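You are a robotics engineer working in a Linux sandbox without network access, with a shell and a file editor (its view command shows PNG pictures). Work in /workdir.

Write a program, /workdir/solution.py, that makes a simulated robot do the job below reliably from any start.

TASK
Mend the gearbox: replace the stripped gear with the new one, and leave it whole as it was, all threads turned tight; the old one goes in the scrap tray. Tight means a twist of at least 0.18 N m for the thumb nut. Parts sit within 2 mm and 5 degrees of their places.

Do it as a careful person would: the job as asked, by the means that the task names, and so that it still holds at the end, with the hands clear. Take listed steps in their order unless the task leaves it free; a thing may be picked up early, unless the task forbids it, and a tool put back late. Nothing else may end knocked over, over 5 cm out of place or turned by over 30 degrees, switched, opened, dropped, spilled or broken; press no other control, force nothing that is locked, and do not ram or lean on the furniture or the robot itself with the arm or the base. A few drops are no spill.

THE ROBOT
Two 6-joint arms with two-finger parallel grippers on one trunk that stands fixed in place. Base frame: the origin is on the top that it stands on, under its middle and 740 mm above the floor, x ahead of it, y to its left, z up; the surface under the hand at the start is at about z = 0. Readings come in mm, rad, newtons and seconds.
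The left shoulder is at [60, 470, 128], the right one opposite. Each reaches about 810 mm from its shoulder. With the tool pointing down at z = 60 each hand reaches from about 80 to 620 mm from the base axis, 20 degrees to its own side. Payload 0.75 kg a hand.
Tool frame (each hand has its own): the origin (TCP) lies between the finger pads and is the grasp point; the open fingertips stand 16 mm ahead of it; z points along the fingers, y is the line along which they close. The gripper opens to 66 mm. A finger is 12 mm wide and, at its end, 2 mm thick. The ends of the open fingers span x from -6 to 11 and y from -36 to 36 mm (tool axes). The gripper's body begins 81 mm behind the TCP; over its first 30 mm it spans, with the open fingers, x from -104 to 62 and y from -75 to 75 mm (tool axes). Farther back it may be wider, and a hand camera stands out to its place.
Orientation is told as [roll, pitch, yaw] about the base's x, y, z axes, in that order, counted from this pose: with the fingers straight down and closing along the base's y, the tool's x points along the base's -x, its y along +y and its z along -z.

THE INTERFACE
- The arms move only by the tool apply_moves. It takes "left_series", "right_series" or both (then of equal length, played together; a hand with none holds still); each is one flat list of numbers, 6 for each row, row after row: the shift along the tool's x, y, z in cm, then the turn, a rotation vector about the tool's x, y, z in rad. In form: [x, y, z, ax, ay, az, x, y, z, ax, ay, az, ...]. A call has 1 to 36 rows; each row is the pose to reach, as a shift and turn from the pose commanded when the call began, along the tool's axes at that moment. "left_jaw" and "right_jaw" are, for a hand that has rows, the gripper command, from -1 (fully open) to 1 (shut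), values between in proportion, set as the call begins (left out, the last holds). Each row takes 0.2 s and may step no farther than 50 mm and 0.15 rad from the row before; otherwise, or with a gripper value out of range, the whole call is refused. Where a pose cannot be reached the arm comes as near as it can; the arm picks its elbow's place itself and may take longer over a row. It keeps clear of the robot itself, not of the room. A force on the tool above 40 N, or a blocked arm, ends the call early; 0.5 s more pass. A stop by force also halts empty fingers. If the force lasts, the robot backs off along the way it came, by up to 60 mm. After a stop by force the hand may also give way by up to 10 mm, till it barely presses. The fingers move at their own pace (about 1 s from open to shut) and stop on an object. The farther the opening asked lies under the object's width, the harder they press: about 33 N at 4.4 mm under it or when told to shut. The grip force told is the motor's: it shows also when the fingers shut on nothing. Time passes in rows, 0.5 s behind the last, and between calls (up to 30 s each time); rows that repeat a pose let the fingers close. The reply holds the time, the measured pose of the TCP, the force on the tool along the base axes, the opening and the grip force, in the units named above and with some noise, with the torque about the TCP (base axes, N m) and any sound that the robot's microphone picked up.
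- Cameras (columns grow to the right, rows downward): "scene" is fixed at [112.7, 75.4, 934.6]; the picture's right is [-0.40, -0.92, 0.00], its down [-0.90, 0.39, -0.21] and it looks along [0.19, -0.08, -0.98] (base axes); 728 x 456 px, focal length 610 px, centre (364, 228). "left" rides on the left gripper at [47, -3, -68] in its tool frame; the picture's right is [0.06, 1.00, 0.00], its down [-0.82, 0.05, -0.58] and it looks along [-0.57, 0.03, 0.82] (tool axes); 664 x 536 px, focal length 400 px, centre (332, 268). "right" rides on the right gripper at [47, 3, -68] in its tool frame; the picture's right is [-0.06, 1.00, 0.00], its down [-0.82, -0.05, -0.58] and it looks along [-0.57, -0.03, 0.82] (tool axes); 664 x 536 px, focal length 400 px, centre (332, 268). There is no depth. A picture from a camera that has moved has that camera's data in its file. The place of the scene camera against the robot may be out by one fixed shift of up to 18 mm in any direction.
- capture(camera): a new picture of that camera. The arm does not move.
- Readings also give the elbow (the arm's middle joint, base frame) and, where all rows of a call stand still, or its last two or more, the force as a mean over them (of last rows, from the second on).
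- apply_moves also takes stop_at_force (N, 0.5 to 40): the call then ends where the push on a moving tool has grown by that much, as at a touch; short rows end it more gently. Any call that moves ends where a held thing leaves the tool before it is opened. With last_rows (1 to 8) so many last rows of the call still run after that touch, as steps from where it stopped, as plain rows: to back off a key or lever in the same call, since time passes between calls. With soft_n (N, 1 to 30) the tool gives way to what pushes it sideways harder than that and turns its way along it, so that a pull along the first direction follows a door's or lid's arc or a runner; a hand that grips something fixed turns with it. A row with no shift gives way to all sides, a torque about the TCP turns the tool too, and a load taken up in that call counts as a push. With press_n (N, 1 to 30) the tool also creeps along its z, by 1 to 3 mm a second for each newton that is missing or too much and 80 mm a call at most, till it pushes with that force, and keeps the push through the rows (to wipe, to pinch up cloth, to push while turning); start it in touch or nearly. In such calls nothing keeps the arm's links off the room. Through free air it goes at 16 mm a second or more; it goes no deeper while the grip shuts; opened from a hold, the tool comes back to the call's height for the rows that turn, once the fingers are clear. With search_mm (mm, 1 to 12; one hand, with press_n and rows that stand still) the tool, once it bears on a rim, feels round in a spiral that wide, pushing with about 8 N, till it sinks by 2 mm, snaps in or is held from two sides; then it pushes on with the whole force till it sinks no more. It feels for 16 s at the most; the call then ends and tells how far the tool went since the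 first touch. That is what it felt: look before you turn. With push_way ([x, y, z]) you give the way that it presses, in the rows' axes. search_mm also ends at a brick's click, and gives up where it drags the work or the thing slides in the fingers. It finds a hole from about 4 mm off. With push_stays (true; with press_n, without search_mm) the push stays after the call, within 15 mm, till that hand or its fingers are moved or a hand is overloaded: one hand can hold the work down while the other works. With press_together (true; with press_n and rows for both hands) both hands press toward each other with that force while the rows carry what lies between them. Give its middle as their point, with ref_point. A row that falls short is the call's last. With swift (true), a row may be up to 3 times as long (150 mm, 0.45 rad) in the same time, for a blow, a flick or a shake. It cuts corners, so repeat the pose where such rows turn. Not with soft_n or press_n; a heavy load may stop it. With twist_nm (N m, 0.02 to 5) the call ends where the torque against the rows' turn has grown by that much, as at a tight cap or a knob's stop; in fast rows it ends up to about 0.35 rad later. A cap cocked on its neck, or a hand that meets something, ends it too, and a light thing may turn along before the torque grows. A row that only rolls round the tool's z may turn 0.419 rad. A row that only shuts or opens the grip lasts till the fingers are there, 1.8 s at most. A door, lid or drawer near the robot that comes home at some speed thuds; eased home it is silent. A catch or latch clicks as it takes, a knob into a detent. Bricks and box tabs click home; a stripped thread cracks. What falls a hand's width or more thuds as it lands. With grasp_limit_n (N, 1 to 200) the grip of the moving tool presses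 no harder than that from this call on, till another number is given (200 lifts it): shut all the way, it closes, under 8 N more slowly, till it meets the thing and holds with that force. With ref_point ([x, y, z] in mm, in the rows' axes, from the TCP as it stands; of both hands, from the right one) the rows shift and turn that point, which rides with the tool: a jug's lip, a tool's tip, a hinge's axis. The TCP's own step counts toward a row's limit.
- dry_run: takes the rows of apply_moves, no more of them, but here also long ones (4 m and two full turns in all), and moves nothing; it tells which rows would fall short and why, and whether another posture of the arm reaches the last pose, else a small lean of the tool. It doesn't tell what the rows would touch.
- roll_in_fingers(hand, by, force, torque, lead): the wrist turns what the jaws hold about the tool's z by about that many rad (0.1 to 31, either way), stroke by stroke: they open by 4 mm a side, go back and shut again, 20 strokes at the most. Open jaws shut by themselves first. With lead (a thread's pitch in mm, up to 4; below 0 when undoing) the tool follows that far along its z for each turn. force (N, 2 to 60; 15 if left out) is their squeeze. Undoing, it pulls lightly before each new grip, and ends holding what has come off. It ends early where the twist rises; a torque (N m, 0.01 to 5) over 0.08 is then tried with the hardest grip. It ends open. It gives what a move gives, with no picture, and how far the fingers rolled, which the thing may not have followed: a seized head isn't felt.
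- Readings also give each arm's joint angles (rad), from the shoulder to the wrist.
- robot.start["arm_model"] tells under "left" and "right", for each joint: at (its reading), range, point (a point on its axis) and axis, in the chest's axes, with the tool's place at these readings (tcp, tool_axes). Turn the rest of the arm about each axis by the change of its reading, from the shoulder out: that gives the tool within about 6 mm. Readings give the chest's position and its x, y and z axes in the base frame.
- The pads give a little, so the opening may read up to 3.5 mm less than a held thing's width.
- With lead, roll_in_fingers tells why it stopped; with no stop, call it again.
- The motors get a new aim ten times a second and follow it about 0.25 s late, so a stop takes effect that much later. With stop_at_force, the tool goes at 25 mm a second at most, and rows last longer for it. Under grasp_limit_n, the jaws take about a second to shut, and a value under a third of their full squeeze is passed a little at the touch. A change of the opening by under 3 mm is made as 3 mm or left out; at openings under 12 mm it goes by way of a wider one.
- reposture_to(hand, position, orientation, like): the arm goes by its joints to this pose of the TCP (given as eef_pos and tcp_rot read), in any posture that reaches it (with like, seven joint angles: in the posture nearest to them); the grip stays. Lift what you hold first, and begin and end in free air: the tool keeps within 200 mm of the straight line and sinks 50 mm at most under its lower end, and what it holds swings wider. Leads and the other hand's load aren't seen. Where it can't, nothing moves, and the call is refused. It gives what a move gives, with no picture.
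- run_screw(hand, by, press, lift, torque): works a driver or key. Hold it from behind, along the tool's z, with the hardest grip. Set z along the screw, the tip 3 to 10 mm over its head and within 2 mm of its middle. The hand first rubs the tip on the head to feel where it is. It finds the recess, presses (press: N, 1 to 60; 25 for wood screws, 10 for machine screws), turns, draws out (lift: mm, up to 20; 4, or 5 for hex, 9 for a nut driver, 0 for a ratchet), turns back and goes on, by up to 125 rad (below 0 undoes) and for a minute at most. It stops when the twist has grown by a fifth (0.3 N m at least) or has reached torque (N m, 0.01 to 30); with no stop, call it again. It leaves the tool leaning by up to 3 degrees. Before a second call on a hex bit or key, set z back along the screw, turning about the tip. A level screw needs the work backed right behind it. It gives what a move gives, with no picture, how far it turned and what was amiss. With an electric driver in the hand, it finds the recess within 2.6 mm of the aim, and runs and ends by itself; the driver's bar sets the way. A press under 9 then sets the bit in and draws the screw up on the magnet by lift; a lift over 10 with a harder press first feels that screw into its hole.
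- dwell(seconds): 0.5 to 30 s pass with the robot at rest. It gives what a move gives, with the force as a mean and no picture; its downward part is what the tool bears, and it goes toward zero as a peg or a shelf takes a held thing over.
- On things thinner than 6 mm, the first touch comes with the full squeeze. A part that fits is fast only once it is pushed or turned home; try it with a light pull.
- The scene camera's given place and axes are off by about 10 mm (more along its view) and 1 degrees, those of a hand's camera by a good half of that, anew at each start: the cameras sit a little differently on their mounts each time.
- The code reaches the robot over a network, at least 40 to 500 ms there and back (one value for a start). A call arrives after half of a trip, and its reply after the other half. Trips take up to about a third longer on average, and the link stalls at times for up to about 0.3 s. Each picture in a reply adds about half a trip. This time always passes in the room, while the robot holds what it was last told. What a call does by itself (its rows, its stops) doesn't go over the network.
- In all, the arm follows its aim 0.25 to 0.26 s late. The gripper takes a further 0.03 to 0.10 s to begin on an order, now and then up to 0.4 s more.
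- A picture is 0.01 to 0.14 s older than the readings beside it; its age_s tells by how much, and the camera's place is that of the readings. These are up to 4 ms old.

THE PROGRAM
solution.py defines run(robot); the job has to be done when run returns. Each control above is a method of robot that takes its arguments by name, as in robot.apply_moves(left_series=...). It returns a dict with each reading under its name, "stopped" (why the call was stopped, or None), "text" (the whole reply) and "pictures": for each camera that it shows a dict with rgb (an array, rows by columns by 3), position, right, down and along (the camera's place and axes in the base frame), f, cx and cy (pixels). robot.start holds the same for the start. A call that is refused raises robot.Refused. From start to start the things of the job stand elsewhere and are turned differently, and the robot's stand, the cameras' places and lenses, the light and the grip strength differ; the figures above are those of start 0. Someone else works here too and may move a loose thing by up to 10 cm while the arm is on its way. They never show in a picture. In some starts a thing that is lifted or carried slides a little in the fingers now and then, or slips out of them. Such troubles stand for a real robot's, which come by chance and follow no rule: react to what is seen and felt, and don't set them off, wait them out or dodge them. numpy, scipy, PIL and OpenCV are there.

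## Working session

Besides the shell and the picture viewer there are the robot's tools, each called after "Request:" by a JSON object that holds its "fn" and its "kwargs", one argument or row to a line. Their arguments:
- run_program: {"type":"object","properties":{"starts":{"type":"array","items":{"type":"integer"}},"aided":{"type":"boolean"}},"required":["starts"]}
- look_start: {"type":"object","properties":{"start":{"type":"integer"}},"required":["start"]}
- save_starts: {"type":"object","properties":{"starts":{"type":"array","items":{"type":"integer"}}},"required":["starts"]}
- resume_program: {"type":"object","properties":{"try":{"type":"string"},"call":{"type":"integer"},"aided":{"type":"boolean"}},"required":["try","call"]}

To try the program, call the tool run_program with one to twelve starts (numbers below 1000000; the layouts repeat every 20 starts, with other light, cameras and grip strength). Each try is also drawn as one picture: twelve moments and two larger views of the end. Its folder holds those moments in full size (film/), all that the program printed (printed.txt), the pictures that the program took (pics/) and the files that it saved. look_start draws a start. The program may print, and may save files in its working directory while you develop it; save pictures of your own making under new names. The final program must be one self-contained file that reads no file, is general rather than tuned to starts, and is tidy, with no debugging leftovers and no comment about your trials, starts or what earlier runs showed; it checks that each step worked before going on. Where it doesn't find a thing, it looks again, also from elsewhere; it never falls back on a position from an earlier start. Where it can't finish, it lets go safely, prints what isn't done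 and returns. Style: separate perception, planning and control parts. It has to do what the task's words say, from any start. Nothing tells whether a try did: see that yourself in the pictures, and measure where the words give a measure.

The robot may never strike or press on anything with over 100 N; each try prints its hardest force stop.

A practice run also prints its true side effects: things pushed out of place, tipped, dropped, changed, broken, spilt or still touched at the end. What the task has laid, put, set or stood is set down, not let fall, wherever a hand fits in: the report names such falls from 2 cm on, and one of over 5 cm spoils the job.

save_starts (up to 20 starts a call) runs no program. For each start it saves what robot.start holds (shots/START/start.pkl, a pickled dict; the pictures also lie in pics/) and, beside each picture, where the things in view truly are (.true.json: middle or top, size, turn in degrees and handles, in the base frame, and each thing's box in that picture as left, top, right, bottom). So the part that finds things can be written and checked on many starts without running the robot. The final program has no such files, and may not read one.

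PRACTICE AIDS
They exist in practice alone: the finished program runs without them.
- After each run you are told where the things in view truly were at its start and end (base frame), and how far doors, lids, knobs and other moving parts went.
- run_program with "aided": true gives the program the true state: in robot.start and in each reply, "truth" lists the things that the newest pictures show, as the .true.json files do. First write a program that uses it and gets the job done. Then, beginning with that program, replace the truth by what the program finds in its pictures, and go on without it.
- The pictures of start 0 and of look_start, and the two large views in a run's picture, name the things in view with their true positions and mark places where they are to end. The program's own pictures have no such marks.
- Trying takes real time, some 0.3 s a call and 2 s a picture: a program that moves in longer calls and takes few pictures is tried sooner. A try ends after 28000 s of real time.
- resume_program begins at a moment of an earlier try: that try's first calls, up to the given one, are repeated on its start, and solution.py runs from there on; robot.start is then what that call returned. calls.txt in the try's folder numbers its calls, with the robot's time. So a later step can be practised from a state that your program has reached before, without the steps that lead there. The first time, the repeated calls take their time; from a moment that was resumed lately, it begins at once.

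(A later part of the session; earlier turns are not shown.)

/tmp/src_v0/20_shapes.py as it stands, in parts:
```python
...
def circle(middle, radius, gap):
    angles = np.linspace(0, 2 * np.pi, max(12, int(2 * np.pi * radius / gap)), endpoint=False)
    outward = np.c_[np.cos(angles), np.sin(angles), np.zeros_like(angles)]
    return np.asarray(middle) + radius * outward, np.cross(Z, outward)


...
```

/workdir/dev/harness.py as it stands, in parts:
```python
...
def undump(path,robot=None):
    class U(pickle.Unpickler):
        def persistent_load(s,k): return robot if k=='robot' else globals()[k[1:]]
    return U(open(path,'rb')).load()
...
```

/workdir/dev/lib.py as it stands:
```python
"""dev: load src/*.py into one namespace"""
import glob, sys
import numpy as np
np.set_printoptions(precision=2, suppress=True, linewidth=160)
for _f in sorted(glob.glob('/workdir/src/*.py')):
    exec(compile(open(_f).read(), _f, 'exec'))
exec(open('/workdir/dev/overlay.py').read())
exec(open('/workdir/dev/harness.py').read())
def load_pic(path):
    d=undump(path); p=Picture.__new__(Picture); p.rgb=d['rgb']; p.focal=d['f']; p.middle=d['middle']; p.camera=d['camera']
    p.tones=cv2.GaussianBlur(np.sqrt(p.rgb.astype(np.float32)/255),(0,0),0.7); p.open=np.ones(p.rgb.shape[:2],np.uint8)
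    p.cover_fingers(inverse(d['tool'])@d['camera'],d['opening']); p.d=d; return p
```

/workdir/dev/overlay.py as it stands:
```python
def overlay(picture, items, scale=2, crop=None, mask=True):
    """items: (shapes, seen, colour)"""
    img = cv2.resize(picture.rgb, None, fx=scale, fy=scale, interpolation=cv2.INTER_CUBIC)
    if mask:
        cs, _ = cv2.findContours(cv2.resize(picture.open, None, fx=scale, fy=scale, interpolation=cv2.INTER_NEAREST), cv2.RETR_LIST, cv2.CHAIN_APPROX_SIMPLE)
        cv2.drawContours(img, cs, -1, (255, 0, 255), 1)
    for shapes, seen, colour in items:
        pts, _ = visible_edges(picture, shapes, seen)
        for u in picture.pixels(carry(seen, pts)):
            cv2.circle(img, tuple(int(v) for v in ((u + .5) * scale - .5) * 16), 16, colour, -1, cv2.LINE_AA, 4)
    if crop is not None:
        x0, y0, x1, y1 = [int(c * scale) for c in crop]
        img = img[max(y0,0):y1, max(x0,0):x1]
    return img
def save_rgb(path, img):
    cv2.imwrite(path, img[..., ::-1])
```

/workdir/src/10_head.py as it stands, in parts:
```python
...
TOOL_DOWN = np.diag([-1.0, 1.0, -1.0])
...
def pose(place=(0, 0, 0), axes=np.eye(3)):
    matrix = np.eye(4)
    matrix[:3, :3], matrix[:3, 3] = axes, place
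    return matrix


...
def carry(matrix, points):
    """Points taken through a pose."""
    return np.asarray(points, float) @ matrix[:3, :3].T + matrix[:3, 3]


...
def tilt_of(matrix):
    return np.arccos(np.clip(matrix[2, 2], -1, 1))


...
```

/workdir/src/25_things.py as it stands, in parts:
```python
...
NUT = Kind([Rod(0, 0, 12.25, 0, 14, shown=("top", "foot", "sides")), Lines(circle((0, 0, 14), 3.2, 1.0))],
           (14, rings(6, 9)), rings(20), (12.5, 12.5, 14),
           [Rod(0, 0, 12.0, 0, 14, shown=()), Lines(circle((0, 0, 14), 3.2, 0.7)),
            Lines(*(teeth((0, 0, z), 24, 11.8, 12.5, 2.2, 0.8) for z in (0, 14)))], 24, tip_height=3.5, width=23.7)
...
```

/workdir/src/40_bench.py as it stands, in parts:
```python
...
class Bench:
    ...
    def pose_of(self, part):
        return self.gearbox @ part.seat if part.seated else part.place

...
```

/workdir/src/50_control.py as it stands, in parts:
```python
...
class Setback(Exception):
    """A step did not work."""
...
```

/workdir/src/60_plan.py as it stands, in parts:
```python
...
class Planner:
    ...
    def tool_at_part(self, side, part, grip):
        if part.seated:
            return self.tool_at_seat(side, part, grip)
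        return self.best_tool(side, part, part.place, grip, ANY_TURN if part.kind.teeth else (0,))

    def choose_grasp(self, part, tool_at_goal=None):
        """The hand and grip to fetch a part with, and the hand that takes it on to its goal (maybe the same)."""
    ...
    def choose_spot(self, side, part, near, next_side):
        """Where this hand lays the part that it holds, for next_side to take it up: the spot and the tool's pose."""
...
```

Request:
{"fn": "run_program", "kwargs": {
  "starts": [100,101,102,103,104,105,106,107,108,109],
  "aided": true
}}

```text
start 100: the program ran to its end; ended at 97 s after 32 calls; force stops 0; side effects: none; picture: runs/027_start100/film.png
truly, at the start (base frame, mm): gearbox housing middle [326.0, 35.0, 58.0], turned -100.0 degrees; new gear middle [167.0, 261.0, 16.0], turned -119.0 degrees; blue gear middle [312.0, 48.0, 65.0], turned -100.0 degrees; red gear middle [305.0, 10.0, 73.0], turned -100.0 degrees; bridge bar middle [312.0, 48.0, 89.0], turned -100.0 degrees; thumb nut middle [328.0, 141.0, 100.0], turned -100.0 degrees; thumb nut middle [296.0, -45.0, 100.0], turned -100.0 degrees; stripped gear middle [318.0, 87.0, 57.0], turned -100.0 degrees; scrap top [324.0, -167.0, 14.0], turned -90.0 degrees; scrap tray middle [324.0, -167.0, 23.0], turned -90.0 degrees; repair board middle [325.0, 101.0, 9.0], turned -90.0 degrees; gearbox leaflet middle [581.0, 71.0, 133.0], turned -89.0 degrees; duster middle [375.0, -421.0, 16.0], its own corners [[297.0, -471.0, 1.0], [269.0, -394.0, 10.0], [463.0, -411.0, 1.0], [377.0, -510.0, 4.0]], 30% lying open
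truly, at the end (base frame, mm): gearbox housing middle [326.0, 35.0, 58.0], turned -100.0 degrees; new gear middle [167.0, 261.0, 16.0], turned -119.0 degrees; blue gear middle [312.0, 48.0, 65.0], turned -100.0 degrees; red gear middle [305.0, 10.0, 73.0], turned -100.0 degrees; bridge bar middle [312.0, 48.0, 89.0], turned -100.0 degrees; thumb nut middle [328.0, 141.0, 100.0], turned -100.0 degrees; thumb nut middle [296.0, -45.0, 100.0], turned -100.0 degrees; stripped gear middle [318.0, 87.0, 57.0], turned -100.0 degrees; scrap top [324.0, -167.0, 14.0], turned -90.0 degrees; duster middle [375.0, -421.0, 16.0], its own corners [[297.0, -471.0, 1.0], [269.0, -394.0, 10.0], [463.0, -411.0, 1.0], [377.0, -510.0, 4.0]], 30% lying open; scrap tray middle [324.0, -167.0, 23.0], turned -90.0 degrees; orange club t-shirt middle [350.0, 613.0, 39.0], its own corners (two of the hem, then the upper outer ends) [[354.0, 694.0, 6.0], [373.0, 618.0, 5.0], [251.0, 597.0, 5.0], [423.0, 674.0, 7.0]], the middle of its top edge [297.0, 521.0, 6.0], 17% lying open; laundry tub middle [340.0, 622.0, 45.0], turned -180.0 degrees; repair board middle [325.0, 101.0, 9.0], turned -90.0 degrees
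real 103 s

start 101: the program ran to its end; ended at 89 s after 32 calls; force stops 0; side effects: none; picture: runs/027_start101/film.png
truly, at the start (base frame, mm): gearbox housing middle [319.0, 55.0, 58.0], turned -81.0 degrees; new gear middle [339.0, 263.0, 20.0], turned -61.0 degrees; blue gear middle [301.0, 62.0, 65.0], turned -81.0 degrees; red gear middle [307.0, 24.0, 73.0], turned -81.0 degrees; bridge bar middle [301.0, 62.0, 89.0], turned -81.0 degrees; thumb nut middle [285.0, 155.0, 100.0], turned -81.0 degrees; thumb nut middle [316.0, -30.0, 100.0], turned -81.0 degrees; stripped gear middle [294.0, 101.0, 57.0], turned -81.0 degrees; scrap top [368.0, -200.0, 14.0], turned -88.0 degrees; repair board middle [360.0, 68.0, 9.0], turned -88.0 degrees; scrap tray middle [368.0, -200.0, 23.0], turned -88.0 degrees; gearbox leaflet middle [647.0, 22.0, 133.0], turned -83.0 degrees
truly, at the end (base frame, mm): gearbox housing middle [319.0, 55.0, 58.0], turned -81.0 degrees; new gear middle [339.0, 263.0, 20.0], turned -61.0 degrees; blue gear middle [301.0, 62.0, 65.0], turned -81.0 degrees; red gear middle [307.0, 24.0, 73.0], turned -81.0 degrees; bridge bar middle [301.0, 62.0, 89.0], turned -81.0 degrees; thumb nut middle [285.0, 155.0, 100.0], turned -81.0 degrees; thumb nut middle [316.0, -30.0, 100.0], turned -81.0 degrees; stripped gear middle [294.0, 101.0, 57.0], turned -81.0 degrees; scrap top [368.0, -200.0, 14.0], turned -88.0 degrees; duster middle [424.0, -471.0, 16.0], its own corners [[346.0, -521.0, 1.0], [319.0, -445.0, 10.0], [513.0, -461.0, 1.0], [427.0, -560.0, 4.0]], 30% lying open; orange club t-shirt middle [400.0, 563.0, 39.0], its own corners (two of the hem, then the upper outer ends) [[405.0, 644.0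, 6.0], [423.0, 568.0, 5.0], [302.0, 547.0, 5.0], [473.0, 624.0, 7.0]], the middle of its top edge [348.0, 471.0, 6.0], 17% lying open; scrap tray middle [368.0, -200.0, 23.0], turned -88.0 degrees; laundry tub middle [390.0, 572.0, 45.0], turned 180.0 degrees; repair board middle [360.0, 68.0, 9.0], turned -88.0 degrees
real 99 s

start 102: the program ran to its end; ended at 94 s after 32 calls; force stops 0; side effects: none; picture: runs/027_start102/film.png
truly, at the start (base frame, mm): gearbox housing middle [324.0, 82.0, 58.0], turned -96.0 degrees; new gear middle [309.0, 336.0, 20.0], turned 76.0 degrees; blue gear middle [309.0, 94.0, 65.0], turned -96.0 degrees; red gear middle [305.0, 55.0, 73.0], turned -96.0 degrees; bridge bar middle [309.0, 94.0, 89.0], turned -96.0 degrees; thumb nut middle [319.0, 187.0, 100.0], turned -96.0 degrees; thumb nut middle [299.0, 0.0, 100.0], turned -96.0 degrees; stripped gear middle [313.0, 132.0, 57.0], turned -96.0 degrees; scrap top [325.0, -168.0, 14.0], turned -90.0 degrees; repair board middle [325.0, 100.0, 9.0], turned -90.0 degrees; scrap tray middle [325.0, -168.0, 23.0], turned -90.0 degrees; gearbox leaflet middle [590.0, 150.0, 133.0], turned -89.0 degrees; orange club t-shirt middle [350.0, 613.0, 39.0], its own corners (two of the hem, then the upper outer ends) [[355.0, 694.0, 6.0], [373.0, 618.0, 5.0], [252.0, 597.0, 5.0], [423.0, 674.0, 7.0]], the middle of its top edge [298.0, 521.0, 6.0], 17% lying open; duster middle [374.0, -421.0, 16.0], its own corners [[296.0, -471.0, 1.0], [269.0, -395.0, 10.0], [463.0, -411.0, 1.0], [377.0, -510.0, 4.0]], 30% lying open
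truly, at the end (base frame, mm): gearbox housing middle [324.0, 82.0, 58.0], turned -96.0 degrees; new gear middle [309.0, 336.0, 20.0], turned 76.0 degrees; blue gear middle [309.0, 94.0, 65.0], turned -96.0 degrees; red gear middle [305.0, 55.0, 73.0], turned -96.0 degrees; bridge bar middle [309.0, 94.0, 89.0], turned -96.0 degrees; thumb nut middle [319.0, 187.0, 100.0], turned -96.0 degrees; thumb nut middle [299.0, 0.0, 100.0], turned -96.0 degrees; stripped gear middle [313.0, 132.0, 57.0], turned -96.0 degrees; scrap top [325.0, -168.0, 14.0], turned -90.0 degrees; duster middle [374.0, -421.0, 16.0], its own corners [[296.0, -471.0, 1.0], [269.0, -395.0, 10.0], [463.0, -411.0, 1.0], [377.0, -510.0, 4.0]], 30% lying open; scrap tray middle [325.0, -168.0, 23.0], turned -90.0 degrees; orange club t-shirt middle [350.0, 613.0, 39.0], its own corners (two of the hem, then the upper outer ends) [[355.0, 694.0, 6.0], [373.0, 618.0, 5.0], [252.0, 597.0, 5.0], [423.0, 674.0, 7.0]], the middle of its top edge [298.0, 521.0, 6.0], 17% lying open; laundry tub middle [340.0, 622.0, 45.0], turned 180.0 degrees; repair board middle [325.0, 100.0, 9.0], turned -90.0 degrees; gearbox leaflet middle [590.0, 150.0, 133.0], turned -89.0 degrees
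real 93 s

start 103: the program ran to its end; ended at 83 s after 32 calls; force stops 0; side effects: none; picture: runs/027_start103/film.png
truly, at the start (base frame, mm): gearbox housing middle [342.0, 50.0, 58.0], turned -95.0 degrees; new gear middle [215.0, 221.0, 16.0], turned 95.0 degrees; blue gear middle [326.0, 61.0, 65.0], turned -95.0 degrees; red gear middle [323.0, 22.0, 73.0], turned -95.0 degrees; bridge bar middle [326.0, 61.0, 89.0], turned -95.0 degrees; thumb nut middle [334.0, 155.0, 100.0], turned -95.0 degrees; thumb nut middle [319.0, -33.0, 100.0], turned -95.0 degrees; stripped gear middle [329.0, 100.0, 57.0], turned -95.0 degrees; scrap top [375.0, -218.0, 14.0], turned -90.0 degrees; repair board middle [375.0, 50.0, 9.0], turned -90.0 degrees; scrap tray middle [375.0, -218.0, 23.0], turned -90.0 degrees; gearbox leaflet middle [658.0, 15.0, 133.0], turned -87.0 degrees; orange club t-shirt middle [400.0, 563.0, 39.0], its own corners (two of the hem, then the upper outer ends) [[404.0, 644.0, 6.0], [423.0, 568.0, 5.0], [301.0, 547.0, 5.0], [473.0, 624.0, 7.0]], the middle of its top edge [347.0, 471.0, 6.0], 17% lying open
truly, at the end (base frame, mm): gearbox housing middle [342.0, 50.0, 58.0], turned -95.0 degrees; new gear middle [215.0, 221.0, 16.0], turned 95.0 degrees; blue gear middle [326.0, 61.0, 65.0], turned -95.0 degrees; red gear middle [323.0, 22.0, 73.0], turned -95.0 degrees; bridge bar middle [326.0, 61.0, 89.0], turned -95.0 degrees; thumb nut middle [334.0, 155.0, 100.0], turned -95.0 degrees; thumb nut middle [319.0, -33.0, 100.0], turned -95.0 degrees; stripped gear middle [329.0, 100.0, 57.0], turned -95.0 degrees; scrap top [375.0, -218.0, 14.0], turned -90.0 degrees; duster middle [425.0, -471.0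, 16.0], its own corners [[347.0, -521.0, 1.0], [319.0, -444.0, 10.0], [513.0, -461.0, 1.0], [427.0, -560.0, 4.0]], 30% lying open; scrap tray middle [375.0, -218.0, 23.0], turned -90.0 degrees; orange club t-shirt middle [400.0, 563.0, 39.0], its own corners (two of the hem, then the upper outer ends) [[404.0, 644.0, 6.0], [423.0, 568.0, 5.0], [301.0, 547.0, 5.0], [473.0, 624.0, 7.0]], the middle of its top edge [347.0, 471.0, 6.0], 17% lying open; laundry tub middle [390.0, 572.0, 45.0], turned -180.0 degrees; repair board middle [375.0, 50.0, 9.0], turned -90.0 degrees
real 96 s

start 104: the program ran to its end; ended at 87 s after 32 calls; force stops 0; side effects: none; picture: runs/027_start104/film.png
truly, at the start (base frame, mm): gearbox housing middle [381.0, -17.0, 58.0], turned -102.0 degrees; new gear middle [353.0, 188.0, 24.0], turned 133.0 degrees; blue gear middle [367.0, -4.0, 65.0], turned -102.0 degrees; red gear middle [359.0, -42.0, 73.0], turned -102.0 degrees; bridge bar middle [367.0, -4.0, 89.0], turned -102.0 degrees; thumb nut middle [386.0, 88.0, 100.0], turned -102.0 degrees; thumb nut middle [348.0, -96.0, 100.0], turned -102.0 degrees; stripped gear middle [375.0, 34.0, 57.0], turned -102.0 degrees; scrap top [385.0, -257.0, 14.0], turned -89.0 degrees; repair board middle [380.0, 11.0, 9.0], turned -89.0 degrees; scrap tray middle [385.0, -257.0, 23.0], turned -89.0 degrees; gearbox leaflet middle [656.0, 24.0, 133.0], turned -90.0 degrees; duster middle [424.0, -521.0, 16.0], its own corners [[346.0, -571.0, 1.0], [319.0, -495.0, 10.0], [513.0, -511.0, 1.0], [427.0, -610.0, 4.0]], 30% lying open
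truly, at the end (base frame, mm): gearbox housing middle [381.0, -17.0, 58.0], turned -102.0 degrees; new gear middle [353.0, 188.0, 24.0], turned 133.0 degrees; blue gear middle [367.0, -4.0, 65.0], turned -102.0 degrees; red gear middle [359.0, -42.0, 73.0], turned -102.0 degrees; bridge bar middle [367.0, -4.0, 89.0], turned -102.0 degrees; thumb nut middle [386.0, 88.0, 100.0], turned -102.0 degrees; thumb nut middle [348.0, -96.0, 100.0], turned -102.0 degrees; stripped gear middle [375.0, 34.0, 57.0], turned -102.0 degrees; scrap top [385.0, -257.0, 14.0], turned -89.0 degrees; orange club t-shirt middle [400.0, 513.0, 39.0], its own corners (two of the hem, then the upper outer ends) [[405.0, 594.0, 6.0], [423.0, 518.0, 5.0], [302.0, 497.0, 5.0], [473.0, 574.0, 7.0]], the middle of its top edge [348.0, 421.0, 6.0], 17% lying open; scrap tray middle [385.0, -257.0, 23.0], turned -89.0 degrees; laundry tub middle [390.0, 522.0, 45.0], turned 180.0 degrees; duster middle [424.0, -521.0, 16.0], its own corners [[346.0, -571.0, 1.0], [319.0, -495.0, 10.0], [513.0, -511.0, 1.0], [427.0, -610.0, 4.0]], 30% lying open
real 103 s

start 105: the program ran to its end; ended at 112 s after 36 calls; force stops 0; side effects: none; picture: runs/027_start105/film.png
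truly, at the start (base frame, mm): gearbox housing middle [276.0, 66.0, 58.0], turned -104.0 degrees; new gear middle [280.0, 346.0, 20.0], turned -111.0 degrees; blue gear middle [263.0, 80.0, 65.0], turned -104.0 degrees; red gear middle [253.0, 42.0, 73.0], turned -104.0 degrees; bridge bar middle [263.0, 80.0, 89.0], turned -104.0 degrees; thumb nut middle [286.0, 171.0, 100.0], turned -104.0 degrees; thumb nut middle [239.0, -12.0, 100.0], turned -104.0 degrees; stripped gear middle [272.0, 117.0, 57.0], turned -104.0 degrees; scrap top [304.0, -200.0, 14.0], turned -91.0 degrees; scrap tray middle [304.0, -200.0, 23.0], turned -91.0 degrees; repair board middle [311.0, 68.0, 9.0], turned -91.0 degrees; gearbox leaflet middle [586.0, 58.0, 133.0], turned -93.0 degrees; transistor box middle [705.0, -118.0, 444.0], turned -88.0 degrees; fuse box middle [705.0, -6.0, 444.0], turned -92.0 degrees; orange club t-shirt middle [350.0, 563.0, 39.0], its own corners (two of the hem, then the upper outer ends) [[354.0, 644.0, 6.0], [373.0, 568.0, 5.0], [251.0, 547.0, 5.0], [423.0, 624.0, 7.0]], the middle of its top edge [297.0, 471.0, 6.0], 17% lying open
truly, at the end (base frame, mm): gearbox housing middle [276.0, 66.0, 58.0], turned -104.0 degrees; new gear middle [280.0, 346.0, 20.0], turned -111.0 degrees; blue gear middle [263.0, 80.0, 65.0], turned -104.0 degrees; red gear middle [253.0, 42.0, 73.0], turned -104.0 degrees; bridge bar middle [263.0, 80.0, 89.0], turned -104.0 degrees; thumb nut middle [286.0, 171.0, 100.0], turned -104.0 degrees; thumb nut middle [239.0, -12.0, 100.0], turned -104.0 degrees; stripped gear middle [272.0, 117.0, 57.0], turned -104.0 degrees; scrap top [304.0, -200.0, 14.0], turned -91.0 degrees; duster middle [375.0, -471.0, 16.0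], its own corners [[297.0, -521.0, 1.0], [269.0, -444.0, 10.0], [463.0, -461.0, 1.0], [377.0, -560.0, 4.0]], 30% lying open; orange club t-shirt middle [350.0, 563.0, 39.0], its own corners (two of the hem, then the upper outer ends) [[354.0, 644.0, 6.0], [373.0, 568.0, 5.0], [251.0, 547.0, 5.0], [423.0, 624.0, 7.0]], the middle of its top edge [297.0, 471.0, 6.0], 17% lying open; scrap tray middle [304.0, -200.0, 23.0], turned -91.0 degrees; laundry tub middle [340.0, 572.0, 45.0], turned -180.0 degrees; repair board middle [311.0, 68.0, 9.0], turned -91.0 degrees
real 117 s

start 106: the program ran to its end; ended at 89 s after 32 calls; force stops 0; side effects: none; picture: runs/027_start106/film.png
truly, at the start (base frame, mm): gearbox housing middle [349.0, 84.0, 58.0], turned -86.0 degrees; new gear middle [285.0, 346.0, 20.0], turned 165.0 degrees; blue gear middle [331.0, 94.0, 65.0], turned -86.0 degrees; red gear middle [334.0, 55.0, 73.0], turned -86.0 degrees; bridge bar middle [332.0, 93.0, 89.0], turned -86.0 degrees; thumb nut middle [326.0, 187.0, 100.0], turned -86.0 degrees; thumb nut middle [337.0, 0.0, 100.0], turned -86.0 degrees; stripped gear middle [329.0, 132.0, 57.0], turned -86.0 degrees; scrap top [312.0, -187.0, 14.0], turned -91.0 degrees; scrap tray middle [312.0, -187.0, 23.0], turned -91.0 degrees; repair board middle [319.0, 81.0, 9.0], turned -91.0 degrees; gearbox leaflet middle [594.0, 133.0, 133.0], turned -94.0 degrees; duster middle [375.0, -421.0, 16.0], its own corners [[297.0, -471.0, 1.0], [269.0, -394.0, 10.0], [463.0, -411.0, 1.0], [377.0, -510.0, 4.0]], 30% lying open; orange club t-shirt middle [350.0, 613.0, 39.0], its own corners (two of the hem, then the upper outer ends) [[354.0, 694.0, 6.0], [373.0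, 618.0, 5.0], [251.0, 597.0, 5.0], [423.0, 674.0, 7.0]], the middle of its top edge [297.0, 521.0, 6.0], 17% lying open
truly, at the end (base frame, mm): gearbox housing middle [349.0, 84.0, 58.0], turned -86.0 degrees; new gear middle [285.0, 346.0, 20.0], turned 165.0 degrees; blue gear middle [331.0, 94.0, 65.0], turned -86.0 degrees; red gear middle [334.0, 55.0, 73.0], turned -86.0 degrees; bridge bar middle [332.0, 93.0, 89.0], turned -86.0 degrees; thumb nut middle [326.0, 187.0, 100.0], turned -86.0 degrees; thumb nut middle [337.0, 0.0, 100.0], turned -86.0 degrees; stripped gear middle [329.0, 132.0, 57.0], turned -86.0 degrees; scrap top [312.0, -187.0, 14.0], turned -91.0 degrees; duster middle [375.0, -421.0, 16.0], its own corners [[297.0, -471.0, 1.0], [269.0, -394.0, 10.0], [463.0, -411.0, 1.0], [377.0, -510.0, 4.0]], 30% lying open; scrap tray middle [312.0, -187.0, 23.0], turned -91.0 degrees; orange club t-shirt middle [350.0, 613.0, 39.0], its own corners (two of the hem, then the upper outer ends) [[354.0, 694.0, 6.0], [373.0, 618.0, 5.0], [251.0, 597.0, 5.0], [423.0, 674.0, 7.0]], the middle of its top edge [297.0, 521.0, 6.0], 17% lying open; laundry tub middle [340.0, 622.0, 45.0], turned -180.0 degrees; repair board middle [319.0, 81.0, 9.0], turned -91.0 degrees
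real 93 s

start 107: the program ran to its end; ended at 92 s after 32 calls; force stops 0; side effects: none; picture: runs/027_start107/film.png
truly, at the start (base frame, mm): gearbox housing middle [330.0, 64.0, 58.0], turned -86.0 degrees; new gear middle [287.0, 315.0, 20.0], turned 165.0 degrees; blue gear middle [313.0, 73.0, 65.0], turned -86.0 degrees; red gear middle [315.0, 34.0, 73.0], turned -86.0 degrees; bridge bar middle [313.0, 73.0, 89.0], turned -86.0 degrees; thumb nut middle [307.0, 167.0, 100.0], turned -86.0 degrees; thumb nut middle [319.0, -21.0, 100.0], turned -86.0 degrees; stripped gear middle [310.0, 112.0, 57.0], turned -86.0 degrees; scrap top [308.0, -218.0, 14.0], turned -93.0 degrees; scrap tray middle [308.0, -218.0, 23.0], turned -93.0 degrees; repair board middle [320.0, 50.0, 9.0], turned -93.0 degrees; gearbox leaflet middle [602.0, 104.0, 133.0], turned -90.0 degrees; duster middle [375.0, -421.0, 16.0], its own corners [[297.0, -471.0, 1.0], [269.0, -394.0, 10.0], [463.0, -411.0, 1.0], [377.0, -510.0, 4.0]], 30% lying open; switch box middle [705.0, 156.0, 444.0], turned -88.0 degrees; spacer box middle [705.0, 268.0, 444.0], turned -91.0 degrees
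truly, at the end (base frame, mm): gearbox housing middle [330.0, 64.0, 58.0], turned -86.0 degrees; new gear middle [287.0, 315.0, 20.0], turned 165.0 degrees; blue gear middle [313.0, 73.0, 65.0], turned -86.0 degrees; red gear middle [315.0, 34.0, 73.0], turned -86.0 degrees; bridge bar middle [313.0, 73.0, 89.0], turned -86.0 degrees; thumb nut middle [307.0, 167.0, 100.0], turned -86.0 degrees; thumb nut middle [319.0, -21.0, 100.0], turned -86.0 degrees; stripped gear middle [310.0, 112.0, 57.0], turned -86.0 degrees; scrap top [308.0, -218.0, 14.0], turned -93.0 degrees; duster middle [375.0, -421.0, 16.0], its own corners [[297.0, -471.0, 1.0], [269.0, -394.0, 10.0], [463.0, -411.0, 1.0], [377.0, -510.0, 4.0]], 30% lying open; scrap tray middle [308.0, -218.0, 23.0], turned -93.0 degrees; orange club t-shirt middle [350.0, 613.0, 39.0], its own corners (two of the hem, then the upper outer ends) [[354.0, 694.0, 6.0], [373.0, 618.0, 5.0], [251.0, 597.0, 5.0], [423.0, 674.0, 7.0]], the middle of its top edge [297.0, 521.0, 6.0], 17% lying open; laundry tub middle [340.0, 622.0, 45.0], turned -180.0 degrees; repair board middle [320.0, 50.0, 9.0], turned -93.0 degrees
real 96 s

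start 108: the program ran to its end; ended at 85 s after 32 calls; force stops 0; side effects: none; picture: runs/027_start108/film.png
truly, at the start (base frame, mm): gearbox housing middle [403.0, 30.0, 58.0], turned -83.0 degrees; new gear middle [326.0, 272.0, 24.0], turned -166.0 degrees; blue gear middle [385.0, 38.0, 65.0], turned -83.0 degrees; red gear middle [390.0, 0.0, 73.0], turned -83.0 degrees; bridge bar middle [385.0, 38.0, 89.0], turned -83.0 degrees; thumb nut middle [374.0, 132.0, 100.0], turned -83.0 degrees; thumb nut middle [397.0, -55.0, 100.0], turned -83.0 degrees; stripped gear middle [381.0, 77.0, 57.0], turned -83.0 degrees; scrap top [374.0, -221.0, 14.0], turned -91.0 degrees; scrap tray middle [374.0, -221.0, 23.0], turned -91.0 degrees; repair board middle [379.0, 47.0, 9.0], turned -91.0 degrees; gearbox leaflet middle [640.0, 49.0, 133.0], turned -89.0 degrees; duster middle [425.0, -471.0, 16.0], its own corners [[347.0, -521.0, 1.0], [319.0, -444.0, 10.0], [513.0, -461.0, 1.0], [427.0, -560.0, 4.0]], 30% lying open
truly, at the end (base frame, mm): gearbox housing middle [403.0, 30.0, 58.0], turned -83.0 degrees; new gear middle [326.0, 272.0, 24.0], turned -166.0 degrees; blue gear middle [385.0, 38.0, 65.0], turned -83.0 degrees; red gear middle [390.0, 0.0, 73.0], turned -83.0 degrees; bridge bar middle [385.0, 38.0, 89.0], turned -83.0 degrees; thumb nut middle [374.0, 132.0, 100.0], turned -83.0 degrees; thumb nut middle [397.0, -55.0, 100.0], turned -83.0 degrees; stripped gear middle [381.0, 77.0, 57.0], turned -83.0 degrees; scrap top [374.0, -221.0, 14.0], turned -91.0 degrees; duster middle [425.0, -471.0, 16.0], its own corners [[347.0, -521.0, 1.0], [319.0, -444.0, 10.0], [513.0, -461.0, 1.0], [427.0, -560.0, 4.0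]], 30% lying open; scrap tray middle [374.0, -221.0, 23.0], turned -91.0 degrees; orange club t-shirt middle [400.0, 563.0, 39.0], its own corners (two of the hem, then the upper outer ends) [[404.0, 644.0, 6.0], [423.0, 568.0, 5.0], [301.0, 547.0, 5.0], [473.0, 624.0, 7.0]], the middle of its top edge [347.0, 471.0, 6.0], 17% lying open; laundry tub middle [390.0, 572.0, 45.0], turned -180.0 degrees; repair board middle [379.0, 47.0, 9.0], turned -91.0 degrees
real 106 s

start 109: the program ran to its end; ended at 90 s after 32 calls; force stops 0; side effects: none; picture: runs/027_start109/film.png
truly, at the start (base frame, mm): gearbox housing middle [324.0, -116.0, 58.0], turned -115.0 degrees; new gear middle [286.0, 163.0, 20.0], turned 17.0 degrees; blue gear middle [313.0, -100.0, 65.0], turned -115.0 degrees; red gear middle [297.0, -136.0, 73.0], turned -115.0 degrees; bridge bar middle [313.0, -100.0, 89.0], turned -115.0 degrees; thumb nut middle [352.0, -15.0, 100.0], turned -115.0 degrees; thumb nut middle [274.0, -186.0, 100.0], turned -115.0 degrees; stripped gear middle [329.0, -65.0, 57.0], turned -115.0 degrees; scrap top [329.0, -344.0, 14.0], turned -89.0 degrees; orange club t-shirt middle [350.0, 463.0, 39.0], its own corners (two of the hem, then the upper outer ends) [[354.0, 544.0, 6.0], [373.0, 468.0, 5.0], [251.0, 447.0, 5.0], [423.0, 524.0, 7.0]], the middle of its top edge [297.0, 371.0, 6.0], 17% lying open; laundry tub middle [340.0, 472.0, 45.0], turned -180.0 degrees; scrap tray middle [329.0, -344.0, 23.0], turned -89.0 degrees; duster middle [375.0, -571.0, 16.0], its own corners [[297.0, -621.0, 1.0], [269.0, -544.0, 10.0], [463.0, -561.0, 1.0], [377.0, -660.0, 4.0]], 30% lying open
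truly, at the end (base frame, mm): gearbox housing middle [324.0, -116.0, 58.0], turned -115.0 degrees; new gear middle [286.0, 163.0, 20.0], turned 17.0 degrees; blue gear middle [313.0, -100.0, 65.0], turned -115.0 degrees; red gear middle [297.0, -136.0, 73.0], turned -115.0 degrees; bridge bar middle [313.0, -100.0, 89.0], turned -115.0 degrees; thumb nut middle [352.0, -15.0, 100.0], turned -115.0 degrees; thumb nut middle [274.0, -186.0, 100.0], turned -115.0 degrees; stripped gear middle [329.0, -65.0, 57.0], turned -115.0 degrees; scrap top [329.0, -344.0, 14.0], turned -89.0 degrees; orange club t-shirt middle [350.0, 463.0, 39.0], its own corners (two of the hem, then the upper outer ends) [[354.0, 544.0, 6.0], [373.0, 468.0, 5.0], [251.0, 447.0, 5.0], [423.0, 524.0, 7.0]], the middle of its top edge [297.0, 371.0, 6.0], 17% lying open; scrap tray middle [329.0, -344.0, 23.0], turned -89.0 degrees; laundry tub middle [340.0, 472.0, 45.0], turned -180.0 degrees; duster middle [375.0, -571.0, 16.0], its own corners [[297.0, -621.0, 1.0], [269.0, -544.0, 10.0], [463.0, -561.0, 1.0], [377.0, -660.0, 4.0]], 30% lying open; repair board middle [325.0, -76.0, 9.0], turned -89.0 degrees
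real 100 s
```

```bash
cd /workdir; cat runs/027_start105/trace.txt | cut -c1-200; cat > dev/t4.py <<'E'
exec(open('/workdir/dev/lib.py').read())
import time
def plan(path,verbose):
    job=undump(path); b=job.bench; pl=job.planner; out=[]; worst=[0]
    def step(q,goal=None,depth=0):
        side,grip,nxt,direct=pl.choose_grasp(q,goal); c,tool=pl.tool_at_part(side,q,grip); o='%s:%s'%(q.name.split()[0][:3]+'N'*(q.kind is NUT),side[0].upper())
        l=tilt_of(tool@pose(axes=TOOL_DOWN)); o+=('~%.2f'%l if l>.02 else '')+('!%.0f'%c if c>2 else '')
        near=b.pose_of(q); q.seated=False; q.grip=grip; q.place=None
        if goal is None or not direct:
            spot,tool=pl.choose_spot(side,q,near,nxt); q.place=tool@grip; o+='>(%.0f,%.0f%s)'%(spot[0,3],spot[1,3],'t'*int(spot[2,3]==0))
        else:
            c=goal(side,q,grip)[0]; o+='>!%.0f'%c if c>2 else ''; q.seated=q is not b.old
        q.grip=None; out.append(o)
        if not direct:
            if depth>1: raise Setback('loop')
            step(q,goal,depth+1)
    try:
        for q in (*b.nuts,b.bar,b.red,b.blue): step(q)
        step(b.old,pl.tool_at_tray)
        for q in (b.new,b.blue,b.red,b.bar,*b.nuts): step(q,pl.tool_at_seat)
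    except Setback as e: out.append('FAIL %s'%e)
    print(path.split('/')[1][-3:],' '.join(out))
for d in sys.argv[1:]:
    cks=sorted(glob.glob(d+'/ck_*.pkl'),key=lambda f:int(f.split('_')[-1][:-4])); plan(cks[1],0)
E
timeout 500 python3 dev/t4.py runs/027_start10?
```

```text
#0 t0   see_fingers  66.10 = True [0.98 n128 c2 d(-0.8 4.3 -1.4|-0.0 0.1)]
#0 t0   see_fingers  66.10 = True [1.00 n127 c2 d(3.6 3.9 -3.9|-0.3 0.1)]
#1 t3 == STEP 0 survey CK
#6 t12   see_gearbox  260 3.14 = False [0.49 n255 c11 d(6.3 -3.4 0.4|5.4 2.0)] [0.51 n216 c8 d(2.6 7.8 2.9|-4.5 1.3)] [0.27 n508 c2 d(2.4 1.7 2.6|-0.2 -2.7)]
#8 t17   see_gearbox  260 3.14 = False [0.21 n404 c10 d(9.6 7.1 -1.9|-1.8 3.6)]
#8 t17 > find_gearbox
#11 t26   see_gearbox  300 3.14 = True [0.96 n209 c4 d(4.0 -3.3 0.5|1.7 1.4)] [0.43 n201 c4 d(2.2 -5.9 2.7|0.5 1.9)] [0.22 n429 c18 d(8.9 -2.1 27.6|3.2 -0.4)]
#14 t40   see_gearbox  = True [0.98 n394 c6 d(8.2 -3.1 -4.3|-2.8 -1.8)]
#16 t46   see_gearbox  = True [0.98 n365 c1 d(-0.8 0.1 0.4|-0.1 0.2)]
#18 t54   see_gearbox  = True [0.99 n319 c1 d(-0.0 0.7 -0.1|0.2 0.0)]
#20 t59   see_gearbox  = True [0.98 n200 c0 d(-0.2 -0.2 0.1|-0.0 0.1)]
#23 t69   see_gearbox  = True [0.97 n412 c0 d(-0.3 0.5 -0.3|0.1 -0.0)]
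#25 t73   see_gearbox  = True [0.93 n177 c1 d(0.1 1.7 0.8|0.1 -0.2)]
#27 t76   see_gearbox  = True [0.94 n400 c1 d(0.5 -0.0 0.1|0.1 -0.1)]
#29 t81   see_gearbox  = True [0.96 n374 c2 d(0.1 -0.5 -0.1|0.1 -0.1)]
#31 t88   see_gearbox  = True [0.95 n469 c1 d(0.3 0.3 -0.2|0.1 0.0)]
#34 t99   see_gearbox  = True [0.98 n150 c0 d(0.0 -0.4 0.1|-0.1 -0.0)]
#34 t99   fit_part  new gear [281. 342.  10.]  = [281.5 339.6  14.4] [0.95 n150 c1 d(2.4 0.5 4.4|-0.1 -0.5)]
#34 t99   find_lying  new gear 450 = True
#34 t99   fit_part  scrap tray [ 308. -198.   10.]  = [ 306.9 -200.7   13.9] [0.98 n208 c2 d(1.1 2.7 3.9|-1.4 -0.6)]
#34 t99   find_lying  scrap tray 450 = True
#35 t106 == END CK
100 lef:L>(319,246) rig:R>(223,-132) bar:L>(142,45t) red:L>(226,180) blu:L>(325,312) FAIL there is no room to lay the stripped gear down
101 lef:L>(250,261) rig:R>(277,-129) bar:L>(175,66t) red:L>(307,336) blu:L>(172,219t) FAIL there is no room to lay the stripped gear down
102 lef:L>(229,243) rig:R>(223,-78) FAIL there is no room to lay the bar down
103 lef:L>(346,279) rig:R>(271,-129) bar:L>(190,63t) red:L>(280,288) blu:L>(361,342) FAIL there is no room to lay the stripped gear down
104 lef:L>(280,117) rig:R>(289,-189) bar:R~0.15>(196,-48t) red:R>(289,-255) blu:R~0.15>(193,-201t) str:L~0.15>(139,81t) str:R~0.15 new:L~0.06 blu:R~0.15 red:R bar:R~0.15 lef:L rig:R
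105 lef:L>(214,246) rig:R>(283,-114) bar:L>(136,144t) red:L>(313,264) blu:L>(367,69) FAIL there is no room to lay the stripped gear down
106 lef:L>(220,198) rig:L~0.15>(229,45) FAIL there is no room to lay the bar down
107 lef:L>(223,237) rig:R>(217,-66) FAIL there is no room to lay the bar down
108 lef:L>(394,237) rig:R!2>(286,-87) bar:L~0.15>(190,48t) red:L~0.15!6>(397,312) blu:L~0.15>(193,201t) str:L>(283,-15) str:R new:L~0.14 blu:L~0.15 red:L~0.15>!6 bar:L~0.15 lef:L rig:R>!2
109 lef:R~0.15>(226,-15) rig:R>(352,-249) bar:R>(142,-198t) red:R>(235,-276) blu:R>(421,-279) str:R new:L~0.05>(223,54) new:R~0.15 blu:R red:R bar:R lef:R~0.15 rig:R
```

```bash
cd /workdir; cat > dev/t5.py <<'E'
exec(open('/workdir/dev/lib.py').read())
def draw_map(b,extra=()):
    im=np.zeros(b.levels.shape+(3,),np.uint8); im[b.levels==0]=(90,150,200); im[b.levels==10]=(80,160,80)
    im=np.ascontiguousarray(im[::-1,::-1]); im=cv2.resize(im,None,fx=2,fy=2,interpolation=0)
    P=lambda p:(int((b.YS[-1]-p[1])/1.5),int((b.XS[-1]-p[0])/1.5))
    def poly(w,hx,hy,c): cv2.polylines(im,[np.array([P(q) for q in carry(w,[(-hx,-hy,0),(hx,-hy,0),(hx,hy,0),(-hx,hy,0)])])],True,c,1)
    poly(b.gearbox,113,52,(255,255,255))
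    for s in (470,-470): cv2.circle(im,P((60,s)),int(560/1.5),(0,255,255),1)
    for q,w in [(q,q.place) for q in b.parts if q.place is not None]+list(extra):
        if q.kind.teeth: cv2.circle(im,P(w[:3,3]),int(q.kind.size[0]/1.5),(255,0,255),2)
        else: poly(w,*q.kind.size[:2],(255,0,255))
    return im
def ck(d,k=1): return undump(sorted(glob.glob(d+'/ck_*.pkl'),key=lambda f:int(f.split('_')[-1][:-4]))[k])
if __name__=='__main__':
    ims=[draw_map(ck(d).bench) for d in sys.argv[1:]]
    cv2.imwrite('/tmp/m.png',np.vstack([np.hstack(ims[i:i+2]) for i in range(0,len(ims),2)]))
E
python3 dev/t5.py runs/027_start10[012679]
```

```text
(no output)
```

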